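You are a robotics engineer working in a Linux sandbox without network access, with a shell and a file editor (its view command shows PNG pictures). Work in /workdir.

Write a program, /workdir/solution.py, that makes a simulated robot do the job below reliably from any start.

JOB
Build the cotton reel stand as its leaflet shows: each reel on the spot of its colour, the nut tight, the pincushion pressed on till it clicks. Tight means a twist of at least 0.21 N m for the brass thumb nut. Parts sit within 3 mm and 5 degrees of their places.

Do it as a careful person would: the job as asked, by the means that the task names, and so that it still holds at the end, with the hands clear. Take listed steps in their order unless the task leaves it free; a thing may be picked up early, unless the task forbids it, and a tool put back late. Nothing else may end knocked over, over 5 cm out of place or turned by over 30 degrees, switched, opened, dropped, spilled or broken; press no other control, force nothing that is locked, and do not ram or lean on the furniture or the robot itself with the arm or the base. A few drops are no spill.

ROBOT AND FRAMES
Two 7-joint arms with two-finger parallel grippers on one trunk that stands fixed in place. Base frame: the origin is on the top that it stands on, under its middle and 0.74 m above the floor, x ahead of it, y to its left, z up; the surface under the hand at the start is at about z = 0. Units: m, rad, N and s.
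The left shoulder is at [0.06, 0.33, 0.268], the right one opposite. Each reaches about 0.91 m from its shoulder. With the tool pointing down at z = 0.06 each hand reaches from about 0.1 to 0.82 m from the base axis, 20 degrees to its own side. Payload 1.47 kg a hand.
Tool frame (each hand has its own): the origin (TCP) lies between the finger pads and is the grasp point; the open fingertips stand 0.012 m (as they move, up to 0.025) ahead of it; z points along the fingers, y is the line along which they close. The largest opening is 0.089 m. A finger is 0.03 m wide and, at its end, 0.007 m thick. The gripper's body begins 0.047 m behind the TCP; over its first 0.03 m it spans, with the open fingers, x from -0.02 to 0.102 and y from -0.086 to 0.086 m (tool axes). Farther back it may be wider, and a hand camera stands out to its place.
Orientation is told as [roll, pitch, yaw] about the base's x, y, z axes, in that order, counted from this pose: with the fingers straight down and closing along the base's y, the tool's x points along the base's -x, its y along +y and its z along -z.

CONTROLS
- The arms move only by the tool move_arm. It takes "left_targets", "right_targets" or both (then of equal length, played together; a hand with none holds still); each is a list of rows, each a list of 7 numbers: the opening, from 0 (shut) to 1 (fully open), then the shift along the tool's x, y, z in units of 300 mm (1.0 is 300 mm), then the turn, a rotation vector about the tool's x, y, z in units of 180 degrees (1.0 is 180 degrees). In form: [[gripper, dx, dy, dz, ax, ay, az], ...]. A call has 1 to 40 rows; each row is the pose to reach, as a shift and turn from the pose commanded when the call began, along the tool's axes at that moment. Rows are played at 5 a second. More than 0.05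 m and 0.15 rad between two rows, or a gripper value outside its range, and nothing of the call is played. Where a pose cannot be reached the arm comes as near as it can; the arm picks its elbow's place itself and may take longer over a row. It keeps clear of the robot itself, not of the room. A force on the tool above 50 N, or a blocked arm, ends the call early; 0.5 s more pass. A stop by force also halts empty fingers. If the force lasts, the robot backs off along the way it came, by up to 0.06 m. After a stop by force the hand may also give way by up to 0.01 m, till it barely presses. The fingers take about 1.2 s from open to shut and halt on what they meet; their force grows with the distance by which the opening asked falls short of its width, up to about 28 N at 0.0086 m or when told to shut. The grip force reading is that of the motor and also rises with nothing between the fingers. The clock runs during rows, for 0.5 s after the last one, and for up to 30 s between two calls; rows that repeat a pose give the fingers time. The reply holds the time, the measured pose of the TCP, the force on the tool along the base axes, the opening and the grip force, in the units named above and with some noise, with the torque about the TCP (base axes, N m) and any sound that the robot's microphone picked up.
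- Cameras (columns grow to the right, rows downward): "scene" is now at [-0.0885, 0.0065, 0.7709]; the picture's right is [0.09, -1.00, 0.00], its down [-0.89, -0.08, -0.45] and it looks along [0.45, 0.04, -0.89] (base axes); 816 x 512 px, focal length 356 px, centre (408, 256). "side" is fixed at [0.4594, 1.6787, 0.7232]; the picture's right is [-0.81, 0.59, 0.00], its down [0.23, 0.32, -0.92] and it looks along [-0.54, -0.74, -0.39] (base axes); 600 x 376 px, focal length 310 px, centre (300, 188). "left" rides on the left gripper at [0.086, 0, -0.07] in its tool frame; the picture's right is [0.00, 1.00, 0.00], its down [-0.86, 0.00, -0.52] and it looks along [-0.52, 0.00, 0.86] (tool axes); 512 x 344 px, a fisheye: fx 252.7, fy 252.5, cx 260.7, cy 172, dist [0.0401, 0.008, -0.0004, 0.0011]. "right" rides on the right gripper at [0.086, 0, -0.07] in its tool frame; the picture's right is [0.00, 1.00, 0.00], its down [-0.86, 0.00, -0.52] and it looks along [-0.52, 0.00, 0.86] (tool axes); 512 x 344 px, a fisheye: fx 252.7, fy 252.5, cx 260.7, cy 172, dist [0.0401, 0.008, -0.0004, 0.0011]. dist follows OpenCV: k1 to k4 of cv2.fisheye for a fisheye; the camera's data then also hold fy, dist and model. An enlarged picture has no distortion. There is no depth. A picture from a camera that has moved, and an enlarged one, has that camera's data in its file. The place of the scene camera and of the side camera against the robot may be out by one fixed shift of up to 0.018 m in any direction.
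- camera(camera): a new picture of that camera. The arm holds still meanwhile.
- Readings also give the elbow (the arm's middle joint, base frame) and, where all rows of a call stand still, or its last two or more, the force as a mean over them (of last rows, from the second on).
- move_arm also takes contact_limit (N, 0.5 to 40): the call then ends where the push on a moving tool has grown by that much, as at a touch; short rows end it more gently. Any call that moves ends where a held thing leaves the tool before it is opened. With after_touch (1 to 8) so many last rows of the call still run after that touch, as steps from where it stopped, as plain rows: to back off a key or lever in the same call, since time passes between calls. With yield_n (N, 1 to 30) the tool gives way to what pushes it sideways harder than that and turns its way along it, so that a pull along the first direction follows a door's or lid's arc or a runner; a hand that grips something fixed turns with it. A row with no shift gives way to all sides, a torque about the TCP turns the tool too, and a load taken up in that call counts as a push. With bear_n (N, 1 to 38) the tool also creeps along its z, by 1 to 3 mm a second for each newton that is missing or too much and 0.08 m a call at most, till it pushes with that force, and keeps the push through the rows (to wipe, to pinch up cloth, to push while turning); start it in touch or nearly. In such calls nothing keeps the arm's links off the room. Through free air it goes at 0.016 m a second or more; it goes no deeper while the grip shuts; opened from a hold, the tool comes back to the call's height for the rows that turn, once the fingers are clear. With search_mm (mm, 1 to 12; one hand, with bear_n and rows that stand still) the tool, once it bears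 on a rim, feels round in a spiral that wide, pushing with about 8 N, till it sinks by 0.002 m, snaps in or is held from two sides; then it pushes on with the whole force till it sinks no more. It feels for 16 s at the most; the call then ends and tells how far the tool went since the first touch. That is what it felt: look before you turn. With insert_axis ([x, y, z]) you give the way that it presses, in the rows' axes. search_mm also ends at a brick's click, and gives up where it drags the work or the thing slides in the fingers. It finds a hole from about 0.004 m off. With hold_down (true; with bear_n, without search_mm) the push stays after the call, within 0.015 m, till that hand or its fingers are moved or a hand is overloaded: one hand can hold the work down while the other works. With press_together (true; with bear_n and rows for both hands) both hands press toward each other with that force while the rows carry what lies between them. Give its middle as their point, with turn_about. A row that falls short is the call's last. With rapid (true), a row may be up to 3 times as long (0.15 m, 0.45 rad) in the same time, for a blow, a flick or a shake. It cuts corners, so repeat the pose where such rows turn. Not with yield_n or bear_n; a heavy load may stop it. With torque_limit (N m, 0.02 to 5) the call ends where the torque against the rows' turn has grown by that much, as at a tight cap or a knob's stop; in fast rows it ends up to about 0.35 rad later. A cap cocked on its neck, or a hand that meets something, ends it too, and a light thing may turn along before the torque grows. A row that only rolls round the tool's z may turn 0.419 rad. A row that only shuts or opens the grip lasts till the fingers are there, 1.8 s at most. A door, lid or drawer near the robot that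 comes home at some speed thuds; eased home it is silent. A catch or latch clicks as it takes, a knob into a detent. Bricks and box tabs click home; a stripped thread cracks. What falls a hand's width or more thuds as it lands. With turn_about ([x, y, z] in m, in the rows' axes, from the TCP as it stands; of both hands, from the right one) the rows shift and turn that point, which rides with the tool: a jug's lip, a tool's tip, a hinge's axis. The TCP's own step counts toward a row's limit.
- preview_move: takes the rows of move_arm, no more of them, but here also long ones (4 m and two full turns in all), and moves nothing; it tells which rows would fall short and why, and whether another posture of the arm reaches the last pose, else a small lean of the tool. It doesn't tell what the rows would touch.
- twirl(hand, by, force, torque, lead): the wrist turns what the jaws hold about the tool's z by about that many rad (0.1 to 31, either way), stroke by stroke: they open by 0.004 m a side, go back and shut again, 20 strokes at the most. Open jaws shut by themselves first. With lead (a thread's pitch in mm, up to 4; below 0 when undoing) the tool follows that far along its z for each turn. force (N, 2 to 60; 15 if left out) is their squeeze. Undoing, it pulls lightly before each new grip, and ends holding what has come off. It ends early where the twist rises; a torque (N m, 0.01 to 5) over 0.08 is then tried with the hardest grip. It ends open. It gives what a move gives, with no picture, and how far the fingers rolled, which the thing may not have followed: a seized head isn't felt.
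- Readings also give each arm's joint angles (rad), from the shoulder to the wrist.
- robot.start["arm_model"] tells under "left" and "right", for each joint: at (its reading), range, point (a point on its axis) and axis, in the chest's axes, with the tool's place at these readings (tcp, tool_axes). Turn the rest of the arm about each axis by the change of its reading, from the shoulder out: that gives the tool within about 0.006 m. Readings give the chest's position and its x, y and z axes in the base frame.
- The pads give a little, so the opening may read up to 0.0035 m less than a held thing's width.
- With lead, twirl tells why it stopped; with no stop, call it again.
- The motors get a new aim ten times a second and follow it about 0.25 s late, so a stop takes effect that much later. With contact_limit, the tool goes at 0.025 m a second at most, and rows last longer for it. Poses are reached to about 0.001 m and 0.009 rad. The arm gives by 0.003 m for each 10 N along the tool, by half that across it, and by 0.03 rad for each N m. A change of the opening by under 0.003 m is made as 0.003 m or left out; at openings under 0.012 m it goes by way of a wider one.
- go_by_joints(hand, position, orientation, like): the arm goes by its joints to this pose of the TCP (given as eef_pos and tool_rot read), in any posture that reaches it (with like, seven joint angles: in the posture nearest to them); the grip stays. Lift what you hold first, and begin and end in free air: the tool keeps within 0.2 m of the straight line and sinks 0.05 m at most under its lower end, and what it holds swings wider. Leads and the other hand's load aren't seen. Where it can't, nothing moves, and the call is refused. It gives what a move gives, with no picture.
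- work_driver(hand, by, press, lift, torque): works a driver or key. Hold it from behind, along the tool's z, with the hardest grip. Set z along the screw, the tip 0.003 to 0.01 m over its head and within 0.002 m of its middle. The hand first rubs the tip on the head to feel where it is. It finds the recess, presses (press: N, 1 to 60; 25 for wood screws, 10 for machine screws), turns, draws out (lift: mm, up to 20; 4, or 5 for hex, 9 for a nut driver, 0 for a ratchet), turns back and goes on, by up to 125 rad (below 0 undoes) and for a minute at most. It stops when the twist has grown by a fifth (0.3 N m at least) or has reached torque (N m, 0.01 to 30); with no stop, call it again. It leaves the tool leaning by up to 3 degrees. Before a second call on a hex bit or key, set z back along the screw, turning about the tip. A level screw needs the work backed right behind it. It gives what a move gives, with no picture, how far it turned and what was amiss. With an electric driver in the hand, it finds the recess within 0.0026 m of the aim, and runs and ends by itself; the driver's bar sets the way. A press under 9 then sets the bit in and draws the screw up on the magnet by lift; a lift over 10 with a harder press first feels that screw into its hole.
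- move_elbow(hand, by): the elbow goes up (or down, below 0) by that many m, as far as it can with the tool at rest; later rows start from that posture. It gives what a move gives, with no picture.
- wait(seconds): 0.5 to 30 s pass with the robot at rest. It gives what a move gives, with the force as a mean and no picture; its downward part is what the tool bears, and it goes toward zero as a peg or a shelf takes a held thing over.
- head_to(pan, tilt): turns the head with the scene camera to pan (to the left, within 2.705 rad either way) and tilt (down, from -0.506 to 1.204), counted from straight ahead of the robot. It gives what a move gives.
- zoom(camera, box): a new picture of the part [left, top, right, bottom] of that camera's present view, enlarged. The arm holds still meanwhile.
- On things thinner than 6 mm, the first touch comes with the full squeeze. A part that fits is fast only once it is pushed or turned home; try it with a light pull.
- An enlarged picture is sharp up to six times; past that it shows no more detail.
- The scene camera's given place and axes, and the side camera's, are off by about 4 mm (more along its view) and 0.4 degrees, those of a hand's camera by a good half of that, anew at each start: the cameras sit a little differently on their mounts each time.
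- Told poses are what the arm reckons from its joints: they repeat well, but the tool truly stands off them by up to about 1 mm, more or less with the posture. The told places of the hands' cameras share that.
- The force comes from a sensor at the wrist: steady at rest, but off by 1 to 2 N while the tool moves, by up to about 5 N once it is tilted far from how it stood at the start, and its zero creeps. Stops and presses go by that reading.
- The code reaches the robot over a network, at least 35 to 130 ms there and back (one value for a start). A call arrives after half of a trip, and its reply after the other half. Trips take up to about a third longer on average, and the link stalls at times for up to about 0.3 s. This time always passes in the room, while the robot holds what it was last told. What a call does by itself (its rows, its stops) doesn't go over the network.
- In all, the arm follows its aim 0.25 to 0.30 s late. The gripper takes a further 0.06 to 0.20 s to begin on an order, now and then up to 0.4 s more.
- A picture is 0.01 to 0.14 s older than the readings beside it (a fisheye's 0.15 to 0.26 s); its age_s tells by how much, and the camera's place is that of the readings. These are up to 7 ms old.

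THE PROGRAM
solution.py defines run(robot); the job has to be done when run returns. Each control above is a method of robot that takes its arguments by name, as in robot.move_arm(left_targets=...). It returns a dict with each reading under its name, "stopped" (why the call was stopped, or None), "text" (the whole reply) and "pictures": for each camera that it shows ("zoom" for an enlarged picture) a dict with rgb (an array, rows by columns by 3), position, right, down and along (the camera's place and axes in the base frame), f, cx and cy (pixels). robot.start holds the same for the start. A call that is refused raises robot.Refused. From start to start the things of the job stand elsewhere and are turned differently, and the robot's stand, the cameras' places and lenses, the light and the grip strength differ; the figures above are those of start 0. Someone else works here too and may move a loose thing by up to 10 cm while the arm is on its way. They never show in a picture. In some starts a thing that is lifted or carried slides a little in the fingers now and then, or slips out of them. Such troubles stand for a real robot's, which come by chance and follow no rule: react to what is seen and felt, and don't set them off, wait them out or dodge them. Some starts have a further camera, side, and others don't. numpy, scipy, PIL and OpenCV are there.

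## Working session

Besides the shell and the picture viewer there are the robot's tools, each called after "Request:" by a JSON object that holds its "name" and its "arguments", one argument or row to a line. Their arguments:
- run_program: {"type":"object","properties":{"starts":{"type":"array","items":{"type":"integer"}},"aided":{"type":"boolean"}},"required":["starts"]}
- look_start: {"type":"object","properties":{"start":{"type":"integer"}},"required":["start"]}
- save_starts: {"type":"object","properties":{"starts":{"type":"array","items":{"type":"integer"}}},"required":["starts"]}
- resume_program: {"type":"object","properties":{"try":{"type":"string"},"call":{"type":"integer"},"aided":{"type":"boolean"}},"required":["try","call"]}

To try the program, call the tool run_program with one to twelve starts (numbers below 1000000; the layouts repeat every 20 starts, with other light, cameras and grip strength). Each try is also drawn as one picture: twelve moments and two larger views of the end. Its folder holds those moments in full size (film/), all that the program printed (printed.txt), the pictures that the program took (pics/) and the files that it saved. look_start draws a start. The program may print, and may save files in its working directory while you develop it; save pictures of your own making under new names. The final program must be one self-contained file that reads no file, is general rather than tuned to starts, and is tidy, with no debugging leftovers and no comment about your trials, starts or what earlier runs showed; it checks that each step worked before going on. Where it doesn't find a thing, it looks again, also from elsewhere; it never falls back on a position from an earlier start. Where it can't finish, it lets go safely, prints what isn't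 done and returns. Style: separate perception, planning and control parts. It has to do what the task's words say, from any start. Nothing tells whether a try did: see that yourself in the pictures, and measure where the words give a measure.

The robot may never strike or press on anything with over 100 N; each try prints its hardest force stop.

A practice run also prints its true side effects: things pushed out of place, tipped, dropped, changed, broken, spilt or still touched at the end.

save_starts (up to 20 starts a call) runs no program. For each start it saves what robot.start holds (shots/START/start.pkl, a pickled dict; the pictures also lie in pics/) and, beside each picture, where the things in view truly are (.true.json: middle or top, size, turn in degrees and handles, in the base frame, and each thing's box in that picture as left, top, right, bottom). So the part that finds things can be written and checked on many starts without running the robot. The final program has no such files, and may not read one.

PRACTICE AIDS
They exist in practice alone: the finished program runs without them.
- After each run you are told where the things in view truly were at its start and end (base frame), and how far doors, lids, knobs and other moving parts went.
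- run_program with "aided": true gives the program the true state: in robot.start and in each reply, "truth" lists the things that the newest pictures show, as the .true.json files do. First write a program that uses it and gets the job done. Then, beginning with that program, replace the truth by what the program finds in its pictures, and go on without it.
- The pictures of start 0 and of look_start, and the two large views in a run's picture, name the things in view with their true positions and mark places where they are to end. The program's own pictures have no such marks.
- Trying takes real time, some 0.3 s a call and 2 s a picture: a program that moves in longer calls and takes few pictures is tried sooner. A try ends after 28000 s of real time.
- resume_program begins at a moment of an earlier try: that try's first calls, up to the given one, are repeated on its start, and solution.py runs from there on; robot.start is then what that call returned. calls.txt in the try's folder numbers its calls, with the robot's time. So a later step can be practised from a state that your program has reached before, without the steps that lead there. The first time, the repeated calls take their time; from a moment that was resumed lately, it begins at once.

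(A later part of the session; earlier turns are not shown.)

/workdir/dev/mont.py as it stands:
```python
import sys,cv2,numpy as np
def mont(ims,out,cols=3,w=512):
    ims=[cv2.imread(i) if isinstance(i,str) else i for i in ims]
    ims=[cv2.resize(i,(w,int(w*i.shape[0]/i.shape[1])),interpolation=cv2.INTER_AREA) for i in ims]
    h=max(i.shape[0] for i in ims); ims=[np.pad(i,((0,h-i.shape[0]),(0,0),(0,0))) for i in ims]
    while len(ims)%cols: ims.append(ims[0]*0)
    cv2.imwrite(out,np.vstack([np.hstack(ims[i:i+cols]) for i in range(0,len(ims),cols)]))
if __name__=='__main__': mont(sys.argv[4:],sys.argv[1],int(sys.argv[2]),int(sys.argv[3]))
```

```bash
cd /workdir; cat src/20_planning.py
```

```text
# ======================================================================================
# Planning
# ======================================================================================

ROW_SHIFT, ROW_TURN = 0.042, 0.14               # the most that one row moves the tool
TOUCH_MARGIN = 0.0025                           # kept from things beside a grasp
SWING_MARGIN = 0.02                             # kept from things while travelling
FIXTURE_MARGIN = 4 * TOUCH_MARGIN               # kept from the walls and the robot itself
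SWING_FLOOR = 0.095                             # long ways stay above all loose parts
PULLS, TUCKED_REACH = (0.0, 0.08, 0.16), 0.3    # how far a swing may draw the wrist in
FINGER_CLEARANCE = 0.008                        # on each side of a part that is to be taken
RELEASE_CLEARANCE = 0.004
PAD_REACH = 0.009                               # how far off their middle the pads may grip
LEAST_BITE = 0.008                              # how far the fingertips pass a part's top
LOOK_RISE = 0.09                                # above a grasp, the hand looks at the part
HOVER_GAP = 0.018                               # between a held part and the tip of its pin
SET_GAP = 0.001                                 # a part is let go this high above its seat
ELBOW_RANGE = (0.75, 3.08)                      # neither stretched out nor folded up
FOREARM_RANGE = (-1.35, 1.35)                   # beyond it, the wrist may flip over
LEAST_BEND = 0.15                               # of the wrist, for the same reason
MOST_SWIVEL = 0.45                              # of the third joint
WRIST = np.array([0.0, 0.0, -0.247])            # in the tool's frame
YAWS = np.arange(24) * np.pi / 12


# ---- The arm's kinematics ------------------------------------------------------------

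class Posture(NamedTuple):
    joints: np.ndarray
    tool: Frame
    points: np.ndarray                          # a point on each joint's axis
    axes: np.ndarray

    def links(self):
        """Spheres (x, y, z, radius) that hold the arm from above its shoulder to the hand."""
        (_, shoulder, upper, elbow, _, wrist, flange), axes = self.points, self.axes
        forearm = wrist + axes[4] * ((elbow - wrist) @ axes[4])
        spheres = [(shoulder + 0.65 * (upper - shoulder), 0.06), (upper, 0.06),
                   (elbow + 0.055 * axes[3], 0.06), (elbow - 0.055 * axes[3], 0.06),
                   (wrist + 0.04 * axes[5], 0.05), (wrist - 0.04 * axes[5], 0.05), (flange, 0.04)]
        spheres += [(forearm + t * (wrist - forearm), 0.055) for t in (0.3, 0.45, 0.6, 0.8)]
        spheres += [(forearm + 0.27 * (wrist - forearm) + side * axes[3], 0.05)
                    for side in (-0.065, 0.065)]
        spheres += [(self.tool.point([0, 0, z]), 0.044) for z in (-0.19, -0.225, -0.26)]
        return np.array([[*centre, radius] for centre, radius in spheres])

    def outline(self):
        """Spheres that hold the whole arm with its shoulder and its hand."""
        shoulder, across = self.points[1], self.axes[1]
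        spheres = [(shoulder + t * across + rise * (self.points[2] - shoulder), 0.065)
                   for t in (-0.07, 0.0, 0.07) for rise in (0.0, 0.35)]
        spheres += [(self.tool.point(local), radius) for local, radius in (
            ((0, 0, -0.11), 0.065), ((0.09, 0, -0.085), 0.04),
            ((0, 0.045, -0.045), 0.05), ((0, -0.045, -0.045), 0.05), ((0, 0, -0.01), 0.05))]
        return np.vstack([self.links(), [[*centre, radius] for centre, radius in spheres]])


class Chain:
    """The joints of one arm."""

    def __init__(self, model, chest):
        self.rest = np.array(model["at"])
        self.low, self.high = np.transpose(model["range"]) + [[0.05], [-0.05]]
        self.low[3], self.high[3] = ELBOW_RANGE
        self.low[4], self.high[4] = FOREARM_RANGE
        self.low[5] = LEAST_BEND
        self.points = np.add(model["point"], chest)
        self.axes = model["axis"] / np.linalg.norm(model["axis"], axis=1, keepdims=True)
        self.tool = Frame(np.add(model["tcp"], chest), np.transpose(model["tool_axes"]))
        self.shoulder = self.points[1]

    def posture(self, joints):
        rotation, shift = np.eye(3), np.zeros(3)
        points, axes = np.empty((7, 3)), np.empty((7, 3))
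        for k, angle in enumerate(joints - self.rest):
            points[k], axes[k] = rotation @ self.points[k] + shift, rotation @ self.axes[k]
            rotation = rotation @ turn(self.axes[k] * angle)
            shift = points[k] - rotation @ self.points[k]
        return Posture(joints, Frame(shift, rotation).carry(self.tool), points, axes)

    def follow(self, posture, pose, swivel=None):
        """The posture that the least joint motion gives for a pose nearby, or None.

        This is how the arm itself follows rows. A swivel fixes the third joint.
        """
        before = posture.joints
        for _ in range(3):
            tool = posture.tool
            jacobian = np.vstack([np.cross(posture.axes, tool.origin - posture.points).T,
                                  posture.axes.T, np.eye(7)[2] * (swivel is not None)])
            error = np.concatenate([pose.origin - tool.origin,
                                    rotation_vector(pose.axes @ tool.axes.T),
                                    [(swivel or 0.0) - posture.joints[2]]])
            step = np.linalg.solve(jacobian.T @ jacobian + 1e-6 * np.eye(7), jacobian.T @ error)
            posture = self.posture(posture.joints + step)
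        joints = posture.joints
        within = np.all((joints >= np.minimum(self.low, before - 0.01))
                        & (joints <= np.maximum(self.high, before + 0.01)))
        smooth = abs(joints - before).max() < 0.6
        reached = np.linalg.norm(posture.tool.origin - pose.origin) < 0.001
        return posture if within and smooth and reached else None

    def bearing(self, point):
        return np.arctan2(*(point - self.shoulder)[1::-1])

    def reach(self, point):
        return np.linalg.norm((point - self.shoulder)[..., :2], axis=-1)


# ---- Obstacles -----------------------------------------------------------------------

def surface_points(boxes, spacing):
    points = []
    for low, high in boxes:
        lines = [np.linspace(a, b, 1 + int(np.ceil((b - a) / spacing))) for a, b in zip(low, high)]
        grid = np.stack(np.meshgrid(*lines), -1).reshape(-1, 3)
        on_face = np.isclose(grid[:, :2], low[:2]) | np.isclose(grid[:, :2], high[:2])
        points.append(grid[on_face.any(1) | np.isclose(grid[:, 2], high[2])])
    return np.vstack(points)


@lru_cache(maxsize=None)
def hand_points(opening, spacing):
    return surface_points(HAND_BOXES + finger_boxes(opening), spacing)


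@dataclass(frozen=True)
class Obstacles:
    """What one arm has to keep clear of."""
    things: np.ndarray                          # posts round the parts
    clutter: np.ndarray                         # posts round whatever else lies on the table
    leaflets: list
    walls: tuple
    robot_posts: np.ndarray
    other_arm: np.ndarray                       # spheres
    refused: tuple = ()                         # poses that the robot would not go to

    @classmethod
    def of(cls, world, chain, other_arm, without=None, refused=()):
        things = [post for shape, body in world.parts.items() if shape is not without
                  for post in body.posts()]
        robot_posts = [(0, 0, 0.055, 0.06), (0, 0, 0.04, 0.9)] + [
            (*shoulder[:2], *size) for shoulder in (chain.shoulder, other_arm.points[1])
            for size in ((0.062, 0.03), (0.052, 0.32))]
        return cls(np.reshape(things, (-1, 4)), world.clutter, world.leaflets, world.walls,
                   np.array(robot_posts), other_arm.outline(), tuple(refused))

    def with_body(self, body):
        return replace(self, things=np.vstack([self.things, body.posts()]))

    def on_table(self, points, radii=0.0, horizon=0.03):
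        """The distance to each thing on the table that is within the horizon."""
        far = horizon + np.max(radii)
        low, high = points.min(0) - far, points.max(0) + far
        result = [[horizon], [(leaflet_distances(foot, points) - radii).min() - 0.01
                              for foot in self.leaflets]]
        for posts in (self.things, self.clutter):
            near = posts[np.all((posts[:, :2] + posts[:, 2:3] > low[:2])
                                & (posts[:, :2] - posts[:, 2:3] < high[:2]), axis=1)
                         & (posts[:, 3] > low[2])]
            if len(near):
                lower = points[:, 2] <= max(near[:, 3].max() + far, points[:, 2].min())
                distances = post_distances(near, points[lower],
                                           np.broadcast_to(radii, lower.shape)[lower])
                result.append(distances if posts is self.things else [distances.min()])
        return np.concatenate(result)

    def to_fixtures(self, points, radii=0.0):
        """The distance to the walls and the robot, less what is uncertain about each."""
        ahead, right = self.walls
        to_walls = np.minimum(ahead - points[:, 0], points[:, 1] - right) - 0.017
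        to_arm = (cdist(points, self.other_arm[:, :3]) - self.other_arm[:, 3]).min(1) - 0.02
        return min((np.minimum(to_walls, to_arm) - radii).min(),
                   post_distances(self.robot_posts, points, radii).min() + 0.005)


# ---- Ways from pose to pose ----------------------------------------------------------

def line(start, goal, step=ROW_SHIFT):
    """The poses on the straight way to the goal, without the start."""
    distance, angle = start.gap_to(goal)
    count = max(1, int(np.ceil(max(distance / step, angle / ROW_TURN))))
    return [start.towards(goal, share) for share in np.arange(1, count + 1) / count]


def climb(poses, z, is_free):
    """The z at each pose of a hand that sets out at some z, rises where it must and never sinks."""
    heights = []
    for pose in poses:
        while not is_free(pose.at_height(z)):
            z += 0.01
        heights.append(z)
    return heights


def tool_pose(pad_point, yaw, tilt=0.0, pad=PAD):
    """The tool with its pads at a point. A tilt above 0 lowers the camera's side."""
    axes = turn(UP * yaw) @ TOOL_DOWN @ turn([0.0, -tilt, 0.0])
    return Frame(pad_point - axes @ pad, axes)


class Target(NamedTuple):
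    """A pose for the tool, to be reached straight down from this far above it."""
    pose: Frame
    cost: float = 0.0
    rise: float = 0.0


class Way(NamedTuple):
    """Travel to a pose above the target; from there the hand can go straight down to it."""
    steps: list
    above: Frame
    target: Frame
    posture: Posture                            # above the target
    cost: float
    opening: float                              # that there is room for


class Planner:
    """Finds ways for one arm, with its fingers at some opening and perhaps a part in them."""

    def __init__(self, chain, obstacles, opening, held=None):
        self.chain, self.obstacles, self.opening = chain, obstacles, opening
        self.fine, self.coarse = (hand_points(round(opening, 3), s) for s in (0.007, 0.016))
        self.load = held.rim_points() if held else np.empty((0, 3))

    def crowding(self, pose, margin=TOUCH_MARGIN):
        """How tight a pose is for the hand: 0 in the open, infinite where it would touch."""
        points = pose.point(self.coarse)
        if points[:, 2].min() < 0.0005 or self.obstacles.to_fixtures(points) < 4 * margin:
            return np.inf
        distances = self.obstacles.on_table(pose.point(self.fine))
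        if distances.min() < margin:
            return np.inf
        return float((np.clip(1 - distances / 0.025, 0, 1) ** 3).sum())

    def trace(self, posture, poses, swivel=np.inf):
        """The steps along the poses and the last posture, or None if the arm can't or mustn't.

        A step is a pose, or a posture that brings back an elbow which has drifted aside by
        more than the swivel.
        """
        least, steps = min(FIXTURE_MARGIN, self.room_left(posture) - 0.002), []
        for pose in poses:
            posture = self.chain.follow(posture, pose)
            if posture is None or self.room_left(posture) < least:
                return None
            steps.append(pose)
            level = self.level_elbow(posture) if abs(posture.joints[2]) > swivel else None
            if level:
                posture = level
                steps.append(level)
        return steps, posture

    def room_left(self, posture):
        spheres = posture.links()
        centres, radii = spheres[:, :3], spheres[:, 3]
        return min(self.obstacles.to_fixtures(centres, radii),
                   self.obstacles.to_fixtures(posture.tool.point(self.coarse)),
                   self.obstacles.on_table(centres, radii).min(), (centres[:, 2] - radii).min())

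    def level_elbow(self, posture):
        """The posture for the same pose with the arm in one upright plane, or None."""
        points = posture.tool.point(np.vstack([self.coarse, self.load]))
        if min(points[:, 2].min(), self.obstacles.on_table(points).min()) < 0.029:
            return None
        for swivel in np.linspace(posture.joints[2], 0.0, 9)[1:]:
            posture = self.chain.follow(posture, posture.tool, swivel)
            if posture is None or self.room_left(posture) < FIXTURE_MARGIN:
                return None
        return posture

    def yaw_change(self, posture, goal):
        """The turn about the vertical, to the goal's yaw, that keeps the wrist within range."""
        start, end = (self.chain.bearing(pose.point(WRIST)) for pose in (posture.tool, goal))
        changes = wrap(goal.yaw - posture.tool.yaw) + np.array([0, 2, -2]) * np.pi
        rolls = posture.joints[6] + np.sign(posture.axes[6, 2]) * (changes - end + start)
        best = abs(rolls).argmin()
        return changes[best], rolls[best]

    def swing(self, start, goal, yaw_change, pull=0.0):
        """Closely spaced poses that take the wrist round the shoulder; every third is a row.

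        Halfway, the wrist is drawn in by the pull.
        """
        chain = self.chain
        ends = np.array([(chain.bearing(p), chain.reach(p), p[2])
                         for p in (start.point(WRIST), goal.point(WRIST))])
        lean = rotation_vector((turn(UP * yaw_change) @ start.axes).T @ goal.axes)

        def pose_at(t):
            bearing, reach, z = ends[0] + t * (ends[1] - ends[0])
            reach = max(reach - 4 * t * (1 - t) * pull, min(*ends[:, 1], TUCKED_REACH))
            wrist = chain.shoulder * [1, 1, 0] + reach * heading(bearing) + UP * z
            axes = turn(UP * t * yaw_change) @ start.axes @ turn(t * lean)
            return Frame(wrist - axes @ WRIST, axes)

        tenths = [pose_at(t).gap_to(pose_at(t + 0.1)) for t in (0.0, 0.45, 0.9)]
        rows = int(10 * np.max(np.divide(tenths, (ROW_SHIFT, ROW_TURN)))) + 1
        return [pose_at(t) for t in np.linspace(0, 1, 3 * rows + 1)]

    def headroom_test(self, travel):
        """A test of whether a pose is high enough to be passed on a way of this length."""
        margin = min(SWING_MARGIN, TOUCH_MARGIN + 0.3 * travel)
        floor = SWING_FLOOR if travel > 0.05 else 0.0
        cloud = np.vstack([self.coarse, self.load])

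        def is_free(pose):
            points = pose.point(cloud)
            return points[:, 2].min() > floor and self.obstacles.on_table(points).min() > margin

        return is_free

    def level_crossings(self, start, goal, yaw_change, is_free):
        """Yields ways up, across and down again that clear the table's things, the lowest first."""
        lowest = min(start.origin[2], goal.origin[2])
        for height in np.arange(lowest, max(lowest, 0.42) + 0.01, 0.025):
            first, last = (p.at_height(max(p.origin[2], height)) for p in (start, goal))
            if not (is_free(first) and is_free(last)):
                continue
            across = self.swing(first, last, yaw_change)
            if all(map(is_free, across)):
                before = line(start, first) + [first] if height > start.origin[2] else []
                after = [last] + line(last, goal) if height > goal.origin[2] else []
                yield before + across[3::3] + after

    def low_crossings(self, start, goal, yaw_change, is_free):
        """Ways that rise only where they have to; first the one on which a slip does least harm."""
        ways = []
        for pull in PULLS:
            across = self.swing(start, goal, yaw_change, pull)
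            heights = np.minimum(climb(across, start.origin[2], is_free),
                                 climb(across[::-1], goal.origin[2], is_free)[::-1])
            tops = list(map(Frame.at_height, across, maximum_filter1d(heights, 11)))[::3]
            corners = [start, *tops, tops[-1], goal]
            ways.append([pose for a, b in zip(corners, corners[1:]) for pose in line(a, b)])
        return sorted(ways, key=self.exposure)

    def exposure(self, poses):
        """Grows with a way's length, its height and its nearness to a leaflet."""
        points = np.array([pose.origin for pose in poses])
        nearness = sum(np.clip(0.12 - leaflet_distances(foot, points * [1, 1, 0]), 0, None)
                       for foot in self.obstacles.leaflets)
        return np.sum(points[:, 2] - 0.08 + nearness)

    def route(self, posture, start, goal):
        """The steps and the last posture of a way to the goal that the arm can take, or None."""
        yaw_change, _ = self.yaw_change(posture, goal)
        travel = np.linalg.norm((goal.origin - start.origin)[:2]) + 0.1 * abs(yaw_change)
        trip = (start, goal, yaw_change, self.headroom_test(travel))
        low = self.low_crossings(*trip) if len(self.load) else ()
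        for poses in itertools.chain(low, itertools.islice(self.level_crossings(*trip), 2)):
            traced = self.trace(posture, poses, MOST_SWIVEL)
            if traced:
                return traced
        return None

    def ways(self, posture, start, targets, most=40):
        """Yields ways to the targets, from the best on."""
        ranked = []
        for pose, cost, rise in targets:
            yaw_change, roll = self.yaw_change(posture, pose)
            cost += 0.03 * abs(yaw_change) + 0.5 * max(0.0, abs(roll) - 2.5)
            if self.within_reach(pose) and not any(map(pose.is_near, self.obstacles.refused)):
                ranked.append((cost + self.crowding(pose), len(ranked), pose, rise))
        for cost, _, pose, rise in sorted(ranked)[:most]:
            above = pose.shifted(UP * rise)
            route = self.route(posture, start, above) if cost < np.inf else None
            if route and self.trace(route[1], line(above, pose)):
                yield Way(route[0], above, pose, route[1], cost, self.opening)

    def within_reach(self, pose):
        """A quick test by the distance of the wrist from the shoulder."""
        to_wrist = pose.point(WRIST) - self.chain.shoulder
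        along = to_wrist @ pose.axes[:, 2]
        beside = np.sqrt(max(to_wrist @ to_wrist - along ** 2, 0.0)) - 0.076
        return 0.125 < np.hypot(along, beside) < 0.635


# ---- Where to put the hand -----------------------------------------------------------

def grasp_pose(body, point, yaw, tilt, offset=None):
    """The tool with its pads at a point of a resting part, or as near as the fingertips allow.

    The offset is the part's x between the pads; without one, it is near their lower edge.
    """
    pad = PAD + [offset or np.clip(0.016 * np.sin(tilt), -0.008, 0.008), 0.0, 0.0]
    tips = 0.015 * abs(np.sin(tilt)) - pad[0] * np.sin(tilt) + (FINGER_TIP - pad[2]) * np.cos(tilt)
    return tool_pose(point + UP * max(body.bottom + tips + 0.003 - point[2], 0.0), yaw, tilt, pad)


def grasps(body):
    """Groups of like tool poses that take a resting part, from the best group on.

    Leaning and offset grasps reach parts close to other things. A part that lies on its side is
    best taken near one end and at a slant, so that a quarter turn of the hand stands it up. Where
    its sides are hemmed in, it is taken by its ends, or askew.
    """
    shape, axis = body.shape, body.axes[:, 2]
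    tilts = (0.0, -0.3, 0.3, -0.6, 0.58, -0.9)
    styles = [(tilt, None) for tilt in tilts] + [(0.0, -PAD_REACH)]
    styles += [(tilt, PAD_REACH if tilt <= 0 else -PAD_REACH) for tilt in tilts]
    if abs(axis[2]) > 0.95:
        point, top = body.point(UP * shape.grip_height), body.middle + UP * shape.height / 2
        groups = [[grasp_pose(body, point, yaw, *style) for yaw in YAWS] for style in styles]
        return [g for g in groups if g[0].inverse().point(top)[2] < FINGER_TIP - LEAST_BITE]
    yaw, to_end = np.arctan2(axis[1], axis[0]), axis * max(shape.height / 2 - 0.008, 0.0)
    by_sides = [[grasp_pose(body, body.middle - end * np.sign(tilt) * to_end,
                            yaw + np.pi * (end < 0), tilt) for end in (1, -1)]
                for tilt in (0.6, -1.05, 0.35, 0.0, -0.3, -0.6)]
    skews = [(0.5, 1.5), (1 / 6, 5 / 6, 7 / 6, 11 / 6), (1 / 3, 2 / 3, 4 / 3, 5 / 3)]
    return by_sides + [[grasp_pose(body, body.middle, yaw + skew * np.pi, *style) for skew in some]
                       for style in styles for some in skews]


def is_square(held):
    """Whether the fingers are on the round sides of a part that is given in the tool's frame."""
    return abs(held.axes[1, 2]) < 0.2


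def gripped_width(held):
    """How far apart the fingers stand on a part that is given in the tool's frame."""
    shape, skew = held.shape, abs(held.axes[1, 2])
    if is_square(held):
        return shape.grip_width
    return shape.height * skew + shape.grip_width * np.sqrt(max(1 - skew ** 2, 0.0))


def open_width(held, clearance):
    return min(gripped_width(held) + 2 * clearance, FULL_OPENING)


def in_hand(tool, body):
    """The body in the tool's frame; of two like ends, the one nearer the hand is its top."""
    held = tool.inverse().carry(body)
    return held.facing(held.middle - UP)


def setting(held, foot, yaw, lean=0.0):
    """The tool's pose, at this yaw, that has the held part on a point, upright or leaning."""
    axis = TOOL_DOWN @ held.axes[:, 2]
    hinge = np.cross(axis, UP) + [0.0, 1e-9, 0.0]
    excess = np.arctan2(np.linalg.norm(hinge), axis[2]) - lean
    axes = turn(UP * yaw) @ turn(hinge / np.linalg.norm(hinge) * excess) @ TOOL_DOWN
    return Frame(foot - axes @ held.origin, axes)


def seating(held, seat, yaw):
    """The tool's pose that puts the held part on its seat; the tier decides the yaw itself."""
    pose = setting(held, seat.origin, yaw)
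    if held.shape.pins:
        pose = pose.turned(turn(UP * (seat.yaw - pose.carry(held).yaw)), seat.origin)
    return pose


def entry_height(shape):
    """The z at which a part's foot meets the tip of its pin."""
    if shape in ON_THE_ROD:
        return ROD_TIP
    return BASE_PIN_TIP if HOST[shape] is BASE else ON_THE_ROD[TIER] + TIER_PIN_TIP


def landing_height(shape):
    """The z down to which a part's foot slides on its pin."""
    if shape in ON_THE_ROD:
        return THREAD_START if shape is NUT else ON_THE_ROD[shape]
    return BASE_TOP if HOST[shape] is BASE else ON_THE_ROD[TIER] + TIER_TOP


def seatings(held, seat):
    """Targets at which the held part is let go on its pin.

    The column, whose rod meets the palm, and a reel held at a slant slide the last of the way.
    """
    shape, floor = held.shape, landing_height(held.shape)
    slide = 0.03 if shape is COLUMN else 0.012 if shape in SPOT_COLOUR else 0.002
    gaps = np.arange(SET_GAP, slide, 0.005)
    return [Target(seating(held, seat.at_height(floor + gap), yaw), 60 * gap,
                   entry_height(shape) + HOVER_GAP - floor - gap)
            for yaw in YAWS[:1 if shape.pins else None] for gap in gaps if is_square(held)]


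def free_spots(shape, world, obstacles, chains):
    """The best places at which to put a part down, with their costs: open, in both arms' reach."""
    spots = np.array([(x, y, 0.0) for x in np.arange(0.14, 0.6, 0.02)
                      for y in np.arange(-0.3, 0.31, 0.02)])
    reaches = np.array([chain.reach(spots) for chain in chains])
    strain = np.clip(np.maximum(0.25 - reaches, reaches - 0.52), 0, None).sum(0)
    room = np.array([min(obstacles.on_table(spot[None], horizon=0.12).min(),
                         obstacles.to_fixtures(spot[None]),
                         post_distances(world.clutter, spot[None]).min(initial=1.0) - 0.1)
                     for spot in spots]) - max(shape.radius, shape.height / 2)
    costs = np.where(room > 0.02, 1 + 20 * strain - 10 * np.minimum(room, 0.07), np.inf)
    best = []
    for k in np.argsort(costs):
        if len(best) < 6 and all(np.linalg.norm(spots[k] - spot) > 0.035 for spot, _ in best):
            best.append((spots[k], costs[k]))
    return best


def set_downs(held, spots, lean=0.0):
    """Targets at which the held part is let go on a free spot.

    Where it is laid on its side, the fingertips may stand out below it by a little.
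    """
    if not (lean or is_square(held)):
        return []
    targets = []
    for (spot, cost), yaw in itertools.product(spots, YAWS[::2]):
        pose = setting(held, spot, yaw, lean)
        body = pose.carry(held)
        tips = pose.point([[x, 0.0, FINGER_TIP] for x in (-0.015, 0.015)])[:, 2].min()
        lowest = min(body.bottom, max(tips, body.bottom - 0.012)) if lean else body.bottom
        shift = (spot - body.middle) * [1, 1, 0] + UP * (SET_GAP - lowest)
        targets.append(Target(pose.shifted(shift), cost, LOOK_RISE))
    return targets


def way_to_fetch(chain, obstacles, posture, body, group, clearance, destinations):
    """The way to the best of some grasps from which the arm can go on to destinations(held)."""
    held = in_hand(group[0], body)
    if not destinations(held):
        return None
    at_grasp = obstacles.with_body(body) if body.upright else obstacles
    fetcher = Planner(chain, at_grasp, open_width(held, clearance))
    ways = fetcher.ways(posture, posture.tool, [Target(pose, 0.0, LOOK_RISE) for pose in group])
    for way in itertools.islice(ways, 12 if body.shape.pins else 2):
        held = in_hand(way.target, body)
        carrier = Planner(chain, obstacles, open_width(held, RELEASE_CLEARANCE), held)
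        for onward in carrier.ways(way.posture, way.above, destinations(held), most=12):
            farthest = max(chain.reach(w.target.origin) for w in (way, onward))
            return way._replace(cost=way.cost + onward.cost + 2 * farthest)
    return None


def viewpoints(point, yaws, height, behind, cost=0.0):
    """Targets from which the camera sees a point that is this far ahead of the fingers."""
    return [Target(tool_pose(point * [1, 1, 0] + UP * height - behind * heading(yaw), yaw), cost)
            for yaw in yaws]


def inspection_viewpoints(seat, third):
    """Targets that see a part on the stand at a slant, from one of three sides."""
    yaws, top = YAWS[8 * third:8 * third + 8:2], seat.origin[2] + seat.shape.height
    return (viewpoints(seat.origin, yaws, top + 0.05, 0.11)
            + viewpoints(seat.origin, yaws, 0.26, 0.05, 1.0))


def calibration_viewpoints(chain, base, quarter):
    """Targets that see the base from one of four sides, from two heights in turn."""
    yaws = chain.bearing(base.origin) + (quarter + 0.5) * np.pi / 2 + np.array([0.0, -0.3, 0.3])
    return (viewpoints(base.origin, yaws, 0.13, 0.11) * (quarter % 2)
            + viewpoints(base.origin, yaws, 0.23, 0.0, 1.0)
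            + viewpoints(base.origin, yaws, 0.23, 0.08, 1.0))


def search_points(world, near):
    """Points all over the table, from those closest to any of the given places on."""
    points = [np.array([x, y, 0.0]) for x in (0.1, 0.32, 0.54)
              for y in np.arange(0.5, world.walls[1], -0.2)]
    return sorted(points, key=lambda point: cdist([point], near).min())


def rest_poses(chain, outward, height):
    """High targets near the shoulder, turned out by about this angle."""
    side = np.sign(chain.shoulder[1])
    return [Target(tool_pose(chain.shoulder * [1, 1, 0] + 0.27 * heading(side * (outward - less))
                             + UP * height, yaw), less)
            for less in (0.0, 0.2, 0.4, 0.6) for yaw in YAWS[::2]]
```

```bash
cd /workdir; cat src/30_control.py; cat dev/log.py
```

```text
# ======================================================================================
# Control
# ======================================================================================

MOST_ROWS = 40
SETTLE_ROWS = 2                                 # a picture is up to 0.26 s old
SCENE_ZOOM = 2.5


class Mishap(Exception):
    """A step went wrong in a way that a new attempt may mend."""


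class Link:
    """The robot, with its latest readings."""

    def __init__(self, robot):
        self.robot = robot
        self.readings = dict(robot.start)
        self.heard_click = False

    def call(self, control, **arguments):
        try:
            reply = getattr(self.robot, control)(**arguments)
        except self.robot.Refused as refusal:
            raise Mishap(f"{control} was refused: {refusal}") from refusal
        if control != "preview_move":
            self.readings.update(reply)
            self.heard_click |= bool(re.search(r"heard:.*(snap|click)", reply["text"]))
        return reply

    def picture(self, camera, box=None):
        if box is None:
            return self.call("camera", camera=camera)["pictures"][camera]
        return self.call("zoom", camera=camera, box=[int(v) for v in box])["pictures"]["zoom"]


class Head:
    """The scene camera."""

    def __init__(self, link):
        self.link = link
        self.gains = white_balance(link.robot.start["pictures"]["scene"]["rgb"])
        self.shift = np.zeros(3)                # how far its told place is out

    def aim(self, pan):
        self.link.call("head_to", pan=pan, tilt=1.1)

    def look(self):
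        return self.view_of(self.link.picture("scene"))

    def look_closely(self, points):
        """The whole picture, made sharper round the points by four enlarged pictures."""
        whole = self.link.picture("scene")
        camera = self.view_of(whole).camera
        size = np.array(camera.size)
        pixels = np.clip(camera.project(points), 0, size)
        low, high = pixels.min(0), pixels.max(0)
        tile = np.minimum(size * ((high - low) / size).max() * 0.51, size)
        mosaic = dict(whole, **{key: whole[key] * SCENE_ZOOM for key in ("f", "cx", "cy")})
        canvas = cv2.resize(whole["rgb"], None, fx=SCENE_ZOOM, fy=SCENE_ZOOM)
        for corner in itertools.product(*zip(low, high - tile)):
            corner = np.clip(corner, 0, size - tile)
            part = self.link.picture("scene", [*corner, *(corner + tile)])
            scale = mosaic["f"] / part["f"]
            warp = [[scale, 0, mosaic["cx"] - 0.5 - scale * (part["cx"] - 0.5)],
                    [0, scale, mosaic["cy"] - 0.5 - scale * (part["cy"] - 0.5)]]
            cv2.warpAffine(part["rgb"], np.array(warp), canvas.shape[1::-1], canvas,
                           borderMode=cv2.BORDER_TRANSPARENT)
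        return dict(mosaic, rgb=canvas)

    def view_of(self, picture):
        return View(dict(picture, position=np.add(picture["position"], self.shift)), self.gains)


class Arm:
    """One arm with its fingers and its camera."""

    def __init__(self, link, side):
        self.link, self.side = link, side
        start = link.robot.start
        self.chain = Chain(start["arm_model"][side], start["chest position"])
        self.lens = start["pictures"][side]
        self.gains = white_balance(self.lens["rgb"])
        self.mount_error = np.zeros(6)
        self.calibrated = False                 # only then does it aim well enough for a pin
        self.pose = self.measured_pose          # as commanded: rows count from here
        self.width = min(self.opening, FULL_OPENING)
        self.held = None                        # the part in the fingers, in the tool's frame
        self.refused = []                       # targets that the robot would not go to
        self.trail = []                         # the way back to its rest, leg by leg

    def reading(self, name):
        return np.array(self.link.readings[f"{self.side}_{name}"])

    @property
    def measured_pose(self):
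        rotation = Rotation.from_euler("xyz", self.reading("tool_rot")).as_matrix()
        return Frame(self.reading("eef_pos"), rotation @ TOOL_DOWN)

    @property
    def opening(self):
        return float(self.reading("opening"))

    @property
    def posture(self):
        return self.chain.posture(self.reading("joint angles"))

    def _rows(self, poses):
        rows, previous = [], np.zeros(3)
        for pose in map(self.pose.inverse().carry, poses):
            spin = rotation_vector(pose.axes)
            if np.linalg.norm(spin - previous) > np.pi:         # more than half a turn
                spin = spin * (1 - 2 * np.pi / np.linalg.norm(spin))
            previous = spin
            rows.append([self.width / FULL_OPENING, *(pose.origin / 0.3), *(spin / np.pi)])
        return {f"{self.side}_targets": np.array(rows).tolist()}

    def can_follow(self, poses):
        """Asks the robot whether it would reach all of the poses."""
        stride = -(-len(poses) // MOST_ROWS)
        reply = self.link.call("preview_move", **self._rows(poses[::-stride][::-1]))
        return f"{self.side} hand would fall short" not in reply["text"]

    def play(self, poses, **limits):
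        """Plays one call's rows and keeps track of the commanded pose."""
        start, goal = self.pose, poses[-1]
        reply = self.link.call("move_arm", **self._rows(poses), **limits)
        self.pose, measured = goal, self.measured_pose
        if "row's line" in reply["text"]:
            way = goal.origin - start.origin
            self.pose = goal.shifted(way * ((measured.origin - goal.origin) @ way)
                                     / max(way @ way, 1e-12))
        distance, angle = self.pose.gap_to(measured)
        if "measured one" in reply["text"] or distance > 0.004 or angle > 0.025:
            self.pose = measured
        return reply

    def travel(self, poses):
        """Follows the poses through free air and comes to rest.

        A touch may shift the commanded pose, so its record is drawn towards the noisy readings.
        """
        poses = poses + poses[-1:] * SETTLE_ROWS
        for first in range(0, len(poses), MOST_ROWS):
            reply = self.play(poses[first:first + MOST_ROWS])
            if reply["stopped"]:
                raise Mishap(f"the {self.side} arm was stopped: {reply['stopped']}")
        self.pose = self.pose.towards(self.measured_pose, 0.5)
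        if self.measured_pose.gap_to(poses[-1])[0] > 0.01:
            raise Mishap(f"the {self.side} arm fell short")

    def follow(self, way):
        """Takes the steps of a way as far as the robot agrees; tells whether it got there."""
        for kind, leg in itertools.groupby(way.steps, type):
            leg = list(leg)
            descent = line(way.above, way.target) if leg[-1] is way.steps[-1] else []
            back = [self.posture] if kind is Posture else leg[::-1] + [self.pose]
            if not self.take(leg, descent):
                self.refused.append(way.target)
                return False
            self.trail.append(back)
        return True

    def take(self, leg, onward=()):
        """Goes along poses, or into a posture, if the robot agrees to that and the onward poses."""
        if isinstance(leg[-1], Posture):
            return self.take_posture(leg[-1])
        agreed = self.can_follow([*leg, *onward])
        if agreed:
            self.travel(leg)
        return agreed

    def rise(self, height):
        self.travel(line(self.pose, self.pose.shifted(UP * height)))

    def feel_towards(self, goal, force, step=0.012):
        """Goes straight and slowly to the goal, or till the push has grown by the force."""
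        return self.play(line(self.pose, goal, step)[:MOST_ROWS], contact_limit=force)

    def feel_round(self):
        """Bears down on a rim and feels round it till the held part sinks."""
        down = (-self.pose.axes[2]).tolist()
        reply = self.play([self.pose] * 3, bear_n=8, search_mm=3, insert_axis=down)
        self.pose = self.measured_pose
        return reply

    def set_width(self, width):
        """Opens the fingers to a width; 0 grips."""
        self.width = min(width, FULL_OPENING)
        self.play([self.pose])

    def holds(self, held):
        """Whether the fingers stand as far apart as a part in them is wide.

        A part that was taken askew may have turned square.
        """
        shape = held.shape
        least = shape.grip_width if is_square(held) else min(shape.grip_width, shape.height)
        return least - 0.006 < self.opening < gripped_width(held) + 0.003

    def let_go(self, clearance):
        self.set_width(open_width(self.held, clearance))
        self.held = None

    def take_posture(self, posture):
        """Moves the elbow while the tool stays where it is; tells whether the robot agreed."""
        orientation = Rotation.from_matrix(self.pose.axes @ TOOL_DOWN).as_euler("xyz")
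        try:
            self.link.call("go_by_joints", hand=self.side, position=self.pose.origin.tolist(),
                           orientation=orientation.tolist(), like=posture.joints.tolist())
        except Mishap:
            return False
        return True

    def screw_down(self, torque):
        """Turns a nut along its thread; returns the twist that it came to take.

        Fingers that slip short of the torque take hold anew, twice at the most.
        """
        slips = []
        for _ in range(10):
            stopped = self.link.call("twirl", hand=self.side, by=9.0, torque=torque,
                                     lead=THREAD_PITCH_MM)["stopped"] or ""
            self.pose, self.width = self.measured_pose, min(self.opening, FULL_OPENING)
            if "torque asked" in stopped:
                return torque
            slip = re.findall(r"slip, at about ([\d.]+) N m", stopped)
            slips += map(float, slip)
            if len(slips) > 2 or (stopped and not slip):
                break
        return max(slips, default=0.0)

    def look(self, points):
        """An enlarged picture of the hand's camera that holds the points, as far as it can."""
        local = self.measured_pose.carry(HAND_CAMERA).inverse().point(points)
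        local[:, 2] = np.maximum(local[:, 2], 0.01)
        lens, size = self.lens, np.array(self.lens["rgb"].shape[1::-1])
        matrix = np.array([[lens["f"], 0, lens["cx"]], [0, lens["fy"], lens["cy"]], [0, 0, 1]])
        pixels = cv2.fisheye.distortPoints((local[:, :2] / local[:, 2:])[None], matrix,
                                           np.array(lens["dist"], float))[0]
        low, high = np.clip([pixels.min(0), pixels.max(0)], 0, size)
        side = np.clip((high - low).max(), 90, size.min())
        corner = np.clip((low + high - side) / 2, 0, size - side)
        picture = self.link.picture(self.side, [*corner, *(corner + side)])
        return View(picture, self.gains, self.mount_error, self.opening)


# ---- development logging (never part of the final file)
import pickle, time, traceback, sys
np.set_printoptions(precision=4, suppress=True, linewidth=200)
_LOG = []; _L = {}
def _note(*a):
    _L['f'].write(f"[{_L['n']:3d} {_L['link'].readings['time_s']:6.1f}] " + ' '.join(str(round(float(x), 4)) if isinstance(x, (float, np.floating)) else str(x) for x in a) + '\n'); _L['f'].flush()
def _mm(v): return np.round(np.asarray(v) * 1000, 1).tolist()
def _wrap(cls, name, after=None, before=None):
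    orig = getattr(cls, name)
    def f(*a, **k):
        if before: before(*a, **k)
        r = orig(*a, **k)
        if after: after(r, *a, **k)
        return r
    setattr(cls, name, f)
class _G:
    def __getattr__(s, k): return globals()[k]
    def __setattr__(s, k, v): globals()[k] = v
def _after_call(r, link, control, **k):
    _L['n'] += 1
    t = r if isinstance(r, str) else r['text']
    if control == 'preview_move':
        if 'every' not in t: _note('PREVIEW', t[:200])
        return
    extra = [l for l in t.split('\n') if not l.startswith(('left_', 'right_', 'time_s', 'chest', 'head ')) and l.strip()]
    if control in ('move_arm', 'twirl', 'go_by_joints') and (r['stopped'] or 'heard' in t or 'search_mm' in k or control == 'twirl'):
        side = k.get('hand') or ('left' if 'left_targets' in k else 'right')
        _note('  *', control, {a: b for a, b in k.items() if 'targets' not in a and a not in ('like', 'position', 'orientation')}, r[side + '_eef_pos'], 'F', r[side + '_force'], 'open', r[side + '_opening'], ' | '.join(extra)[:420])
    if control in ('camera', 'zoom'):
        _L['pic'] = r['pictures'][k['camera'] if control == 'camera' else 'zoom']; _L['truth'] = r.get('truth')
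_wrap(Link, 'call', _after_call)
def _state(job):
    w = job.world; B = lambda b: b and (b.shape.name, b.origin, b.axes)
    return dict(parts=[B(b) for b in w.parts.values()], mounted=[s.name for s in w.mounted], held=[B(a.held) for a in job.arms], walls=w.walls, leaflets=w.leaflets, clutter=w.clutter,
                joints=[a.posture.joints for a in job.arms])
def _after_look(v, arm, pts):
    pic = dict(_L['pic'])
    _LOG.append(dict(n=_L['n'], tag=sys._getframe(2).f_code.co_name, side=arm.side, pic=pic, gains=arm.gains, mount=arm.mount_error, opening=arm.opening, truth=_L['truth'], state=_state(_L['job'])))
_wrap(Arm, 'look', _after_look)
_wrap(Job, 'mount', before=lambda j, s: _note('== mount', s.name))
_wrap(Job, 'move_aside', before=lambda j, s: _note('== aside', s.name))
_wrap(Job, 'find_lost', before=lambda j: j.world.lost and _note('== search', [s.name for s in j.world.lost]))
_wrap(Job, 'sweep', before=lambda j, s: _note('== sweep', s.name))
_wrap(Job, 'look_round', lambda r, j: _note('shift', _mm(j.head.shift), 'walls', j.world.walls))
_wrap(_G(), 'calibrate', lambda r, v, f: _note('calib', len(v), _mm(r[0]), 'base', r[1].origin, round(np.degrees(r[1].yaw), 1), 'miss', _mm(r[2])))
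_wrap(Job, 'grasp', before=lambda j, a, e, p: _note('grasp', a.side, 'tilt', round(-np.arcsin(p.axes[2, 0]), 2), 'yaw', round(np.degrees(p.yaw)), e.origin))
def _after_fit(r, view, *a, **k):
    who = sys._getframe(2).f_code.co_name
    if who == "fit_any_twist": who = sys._getframe(3).f_code.co_name
    if who in ('measure_between_fingers', 'track', 'line_up', 'confirm'):
        b0 = view.tool.carry(a[0]) if who == 'line_up' else a[0]
        d = r.body.origin - b0.origin
        _note('   ', who[:7], r.body.shape.name[:8], 'sup', round(r.support, 2), 'n', len(r.edges.local) if r.edges else 0, 'd', _mm(d @ view.tool.axes if who[0] in 'ml' else d), 'rot', np.round(np.degrees(rotation_vector(r.body.axes @ b0.axes.T)), 1).tolist())
for _n in ('fit_resting', 'fit_held', 'fit_on_pin'): _wrap(_G(), _n, _after_fit)
_wrap(_G(), 'judge', lambda r, *a, **k: _note('    judge', round(r.score, 2)) if k.get('alone') is False else None)
_mi = Mishap.__init__
def _minit(s, m): _mi(s, m); _note('!! MISHAP', m)
Mishap.__init__ = _minit
_ji = Job.__init__
def _jinit(s, robot): _ji(s, robot); _L.update(job=s, link=s.link, n=0, f=open('trace.txt', 'w'))
Job.__init__ = _jinit
_run = run
def run(robot):
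    try:
        _run(robot)
    except Exception:
        _note(traceback.format_exc()); print(traceback.format_exc()[-300:])
    finally:
        _note('end cpu', round(time.process_time()))
        pickle.dump(_LOG, open('looks.pkl', 'wb'))
_tr = Arm.travel
def _travel(arm, poses):
    try: _tr(arm, poses)
    finally:
        m = arm.measured_pose
        open('miss.txt', 'a').write(f"{_L['n']} {arm.side} {sys._getframe(1).f_code.co_name} {len(poses)} " + ' '.join(map(str, _mm(m.origin - poses[-1].origin) + _mm(rotation_vector(m.axes @ poses[-1].axes.T)))) + '\n')
Arm.travel = _travel
_wrap(Job, 'back_out', lambda r, j, a: _note('== back_out', a.side, r, len(a.trail)))
```

```bash
cd /workdir; head -4 runs/045_start227/trace.txt | cut -c1-250; grep "^\[343" runs/045_start227/trace.txt | head -1; ls runs/045_start227 runs/045_start227/film; cat dev/lk.py; grep "^33[0-9]\|^34[0-9]" runs/045_start227/miss.txt; grep -h "leant" runs/*/trace.txt | cut -c1-60 | head; grep -l "leant" runs/*/trace.txt
```

```text
[ 30   52.4] calib 4 [2.3, 0.2, 1.6, 1.7, 0.4, -2.2] base [0.3558 0.0565 0.    ] -102.6 miss 0.1
[ 54   83.9] calib 4 [-0.9, -0.2, 0.5, -2.9, -0.0, -1.1] base [0.3565 0.056  0.    ] -102.6 miss 0.2
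[ 72  127.8] shift [-1.1, -4.6, -10.6] walls (0.7100000000000002, -0.6100000000000001)
[ 72  127.8] == mount column
[343  585.0]   * move_arm {} [0.1319, -0.1685, 0.1613] F [-0.2, -0.1, -0.1] open 0.0252 right joints allow a turn about the tool's z of: [1.222, -6.283] | the right upper arm leant on something, up to 60 N | hardest press of base, trunk or arm so far: 60 N | stops so far: 1 | stopped in row 3 (right hand): the arm was blocked (upper arm on something outside); the commanded pose is now the measured one
runs/045_start227:
calls.txt
film
film.png
looks.pkl
miss.txt
pics
printed.txt
solution.py
trace.txt

runs/045_start227/film:
00_0s.png
01_40s.png
02_78s.png
03_126s.png
04_168s.png
05_266s.png
06_370s.png
07_512s.png
08_679s.png
09_755s.png
10_926s.png
11_1066s.png
from sv import *
from mont import mont
def looks(run):
    L=pickle.load(open(glob.glob(f'/workdir/runs/{run}/looks.pkl')[0],'rb'))
    for l in L:
        if 'gains' not in l: l['gains']=gains(int(run.split('start')[1]),l['side'])
    return L
def view(l): return View(l['pic'],l['gains'],l['mount'],l['opening'])
def B(t): return t and Body(t[1],t[2],SHAPES[t[0]])
def world(l):
    s=l['state']; W=World(); W.walls,W.leaflets,W.clutter=s['walls'],s['leaflets'],s['clutter']
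    W.parts={SHAPES[t[0]]:B(t) for t in s['parts']}; W.mounted={SHAPES[n] for n in s['mounted']}
    return W
def held(l): return B(l['state']['held'][l['side']=='right'])
def truth(l): return {NAMES[t['name']]:t for t in l['truth'] if t['name'] in NAMES}
def tbody(t): 
    sh=NAMES[t['name']]; return Body(np.array([*t['centre'][:2],t['foot_top_z'][0]]),turn(UP*np.radians(t['yaw'])),sh)
def bgr(l): return np.ascontiguousarray(l['pic']['rgb'][...,::-1])
def at(L,n): return next(l for l in L if l['n']==n)
332 right take 7 0.1 -0.3 -0.3 0.8 0.4 -2.6
335 right take 14 0.1 -0.1 0.2 -0.0 -0.0 -2.2
337 right grasp 1 0.4 -0.5 0.2 -1.3 1.4 -2.8
342 right rise 3 -0.5 -0.3 -0.4 0.0 -0.0 4.8
343 right rise 3 0.2 11.6 -49.0 9.7 0.2 3.4
345 right take 12 0.3 -0.2 -0.2 -1.4 2.8 2.3
347 right line_up 1 0.4 -0.4 -0.3 -1.4 2.8 2.4
[644 1340.1]   * move_arm {} [0.2041, -0.2007, 0.362] F [0.0
[199  399.1]   * move_arm {} [0.2462, -0.0774, 0.2176] F [-0
[202  402.8]   * move_arm {} [0.2685, -0.1023, 0.2418] F [-0
[343  585.0]   * move_arm {} [0.1319, -0.1685, 0.1613] F [-0
runs/016_start19/trace.txt
runs/029_start17/trace.txt
runs/045_start227/trace.txt
```

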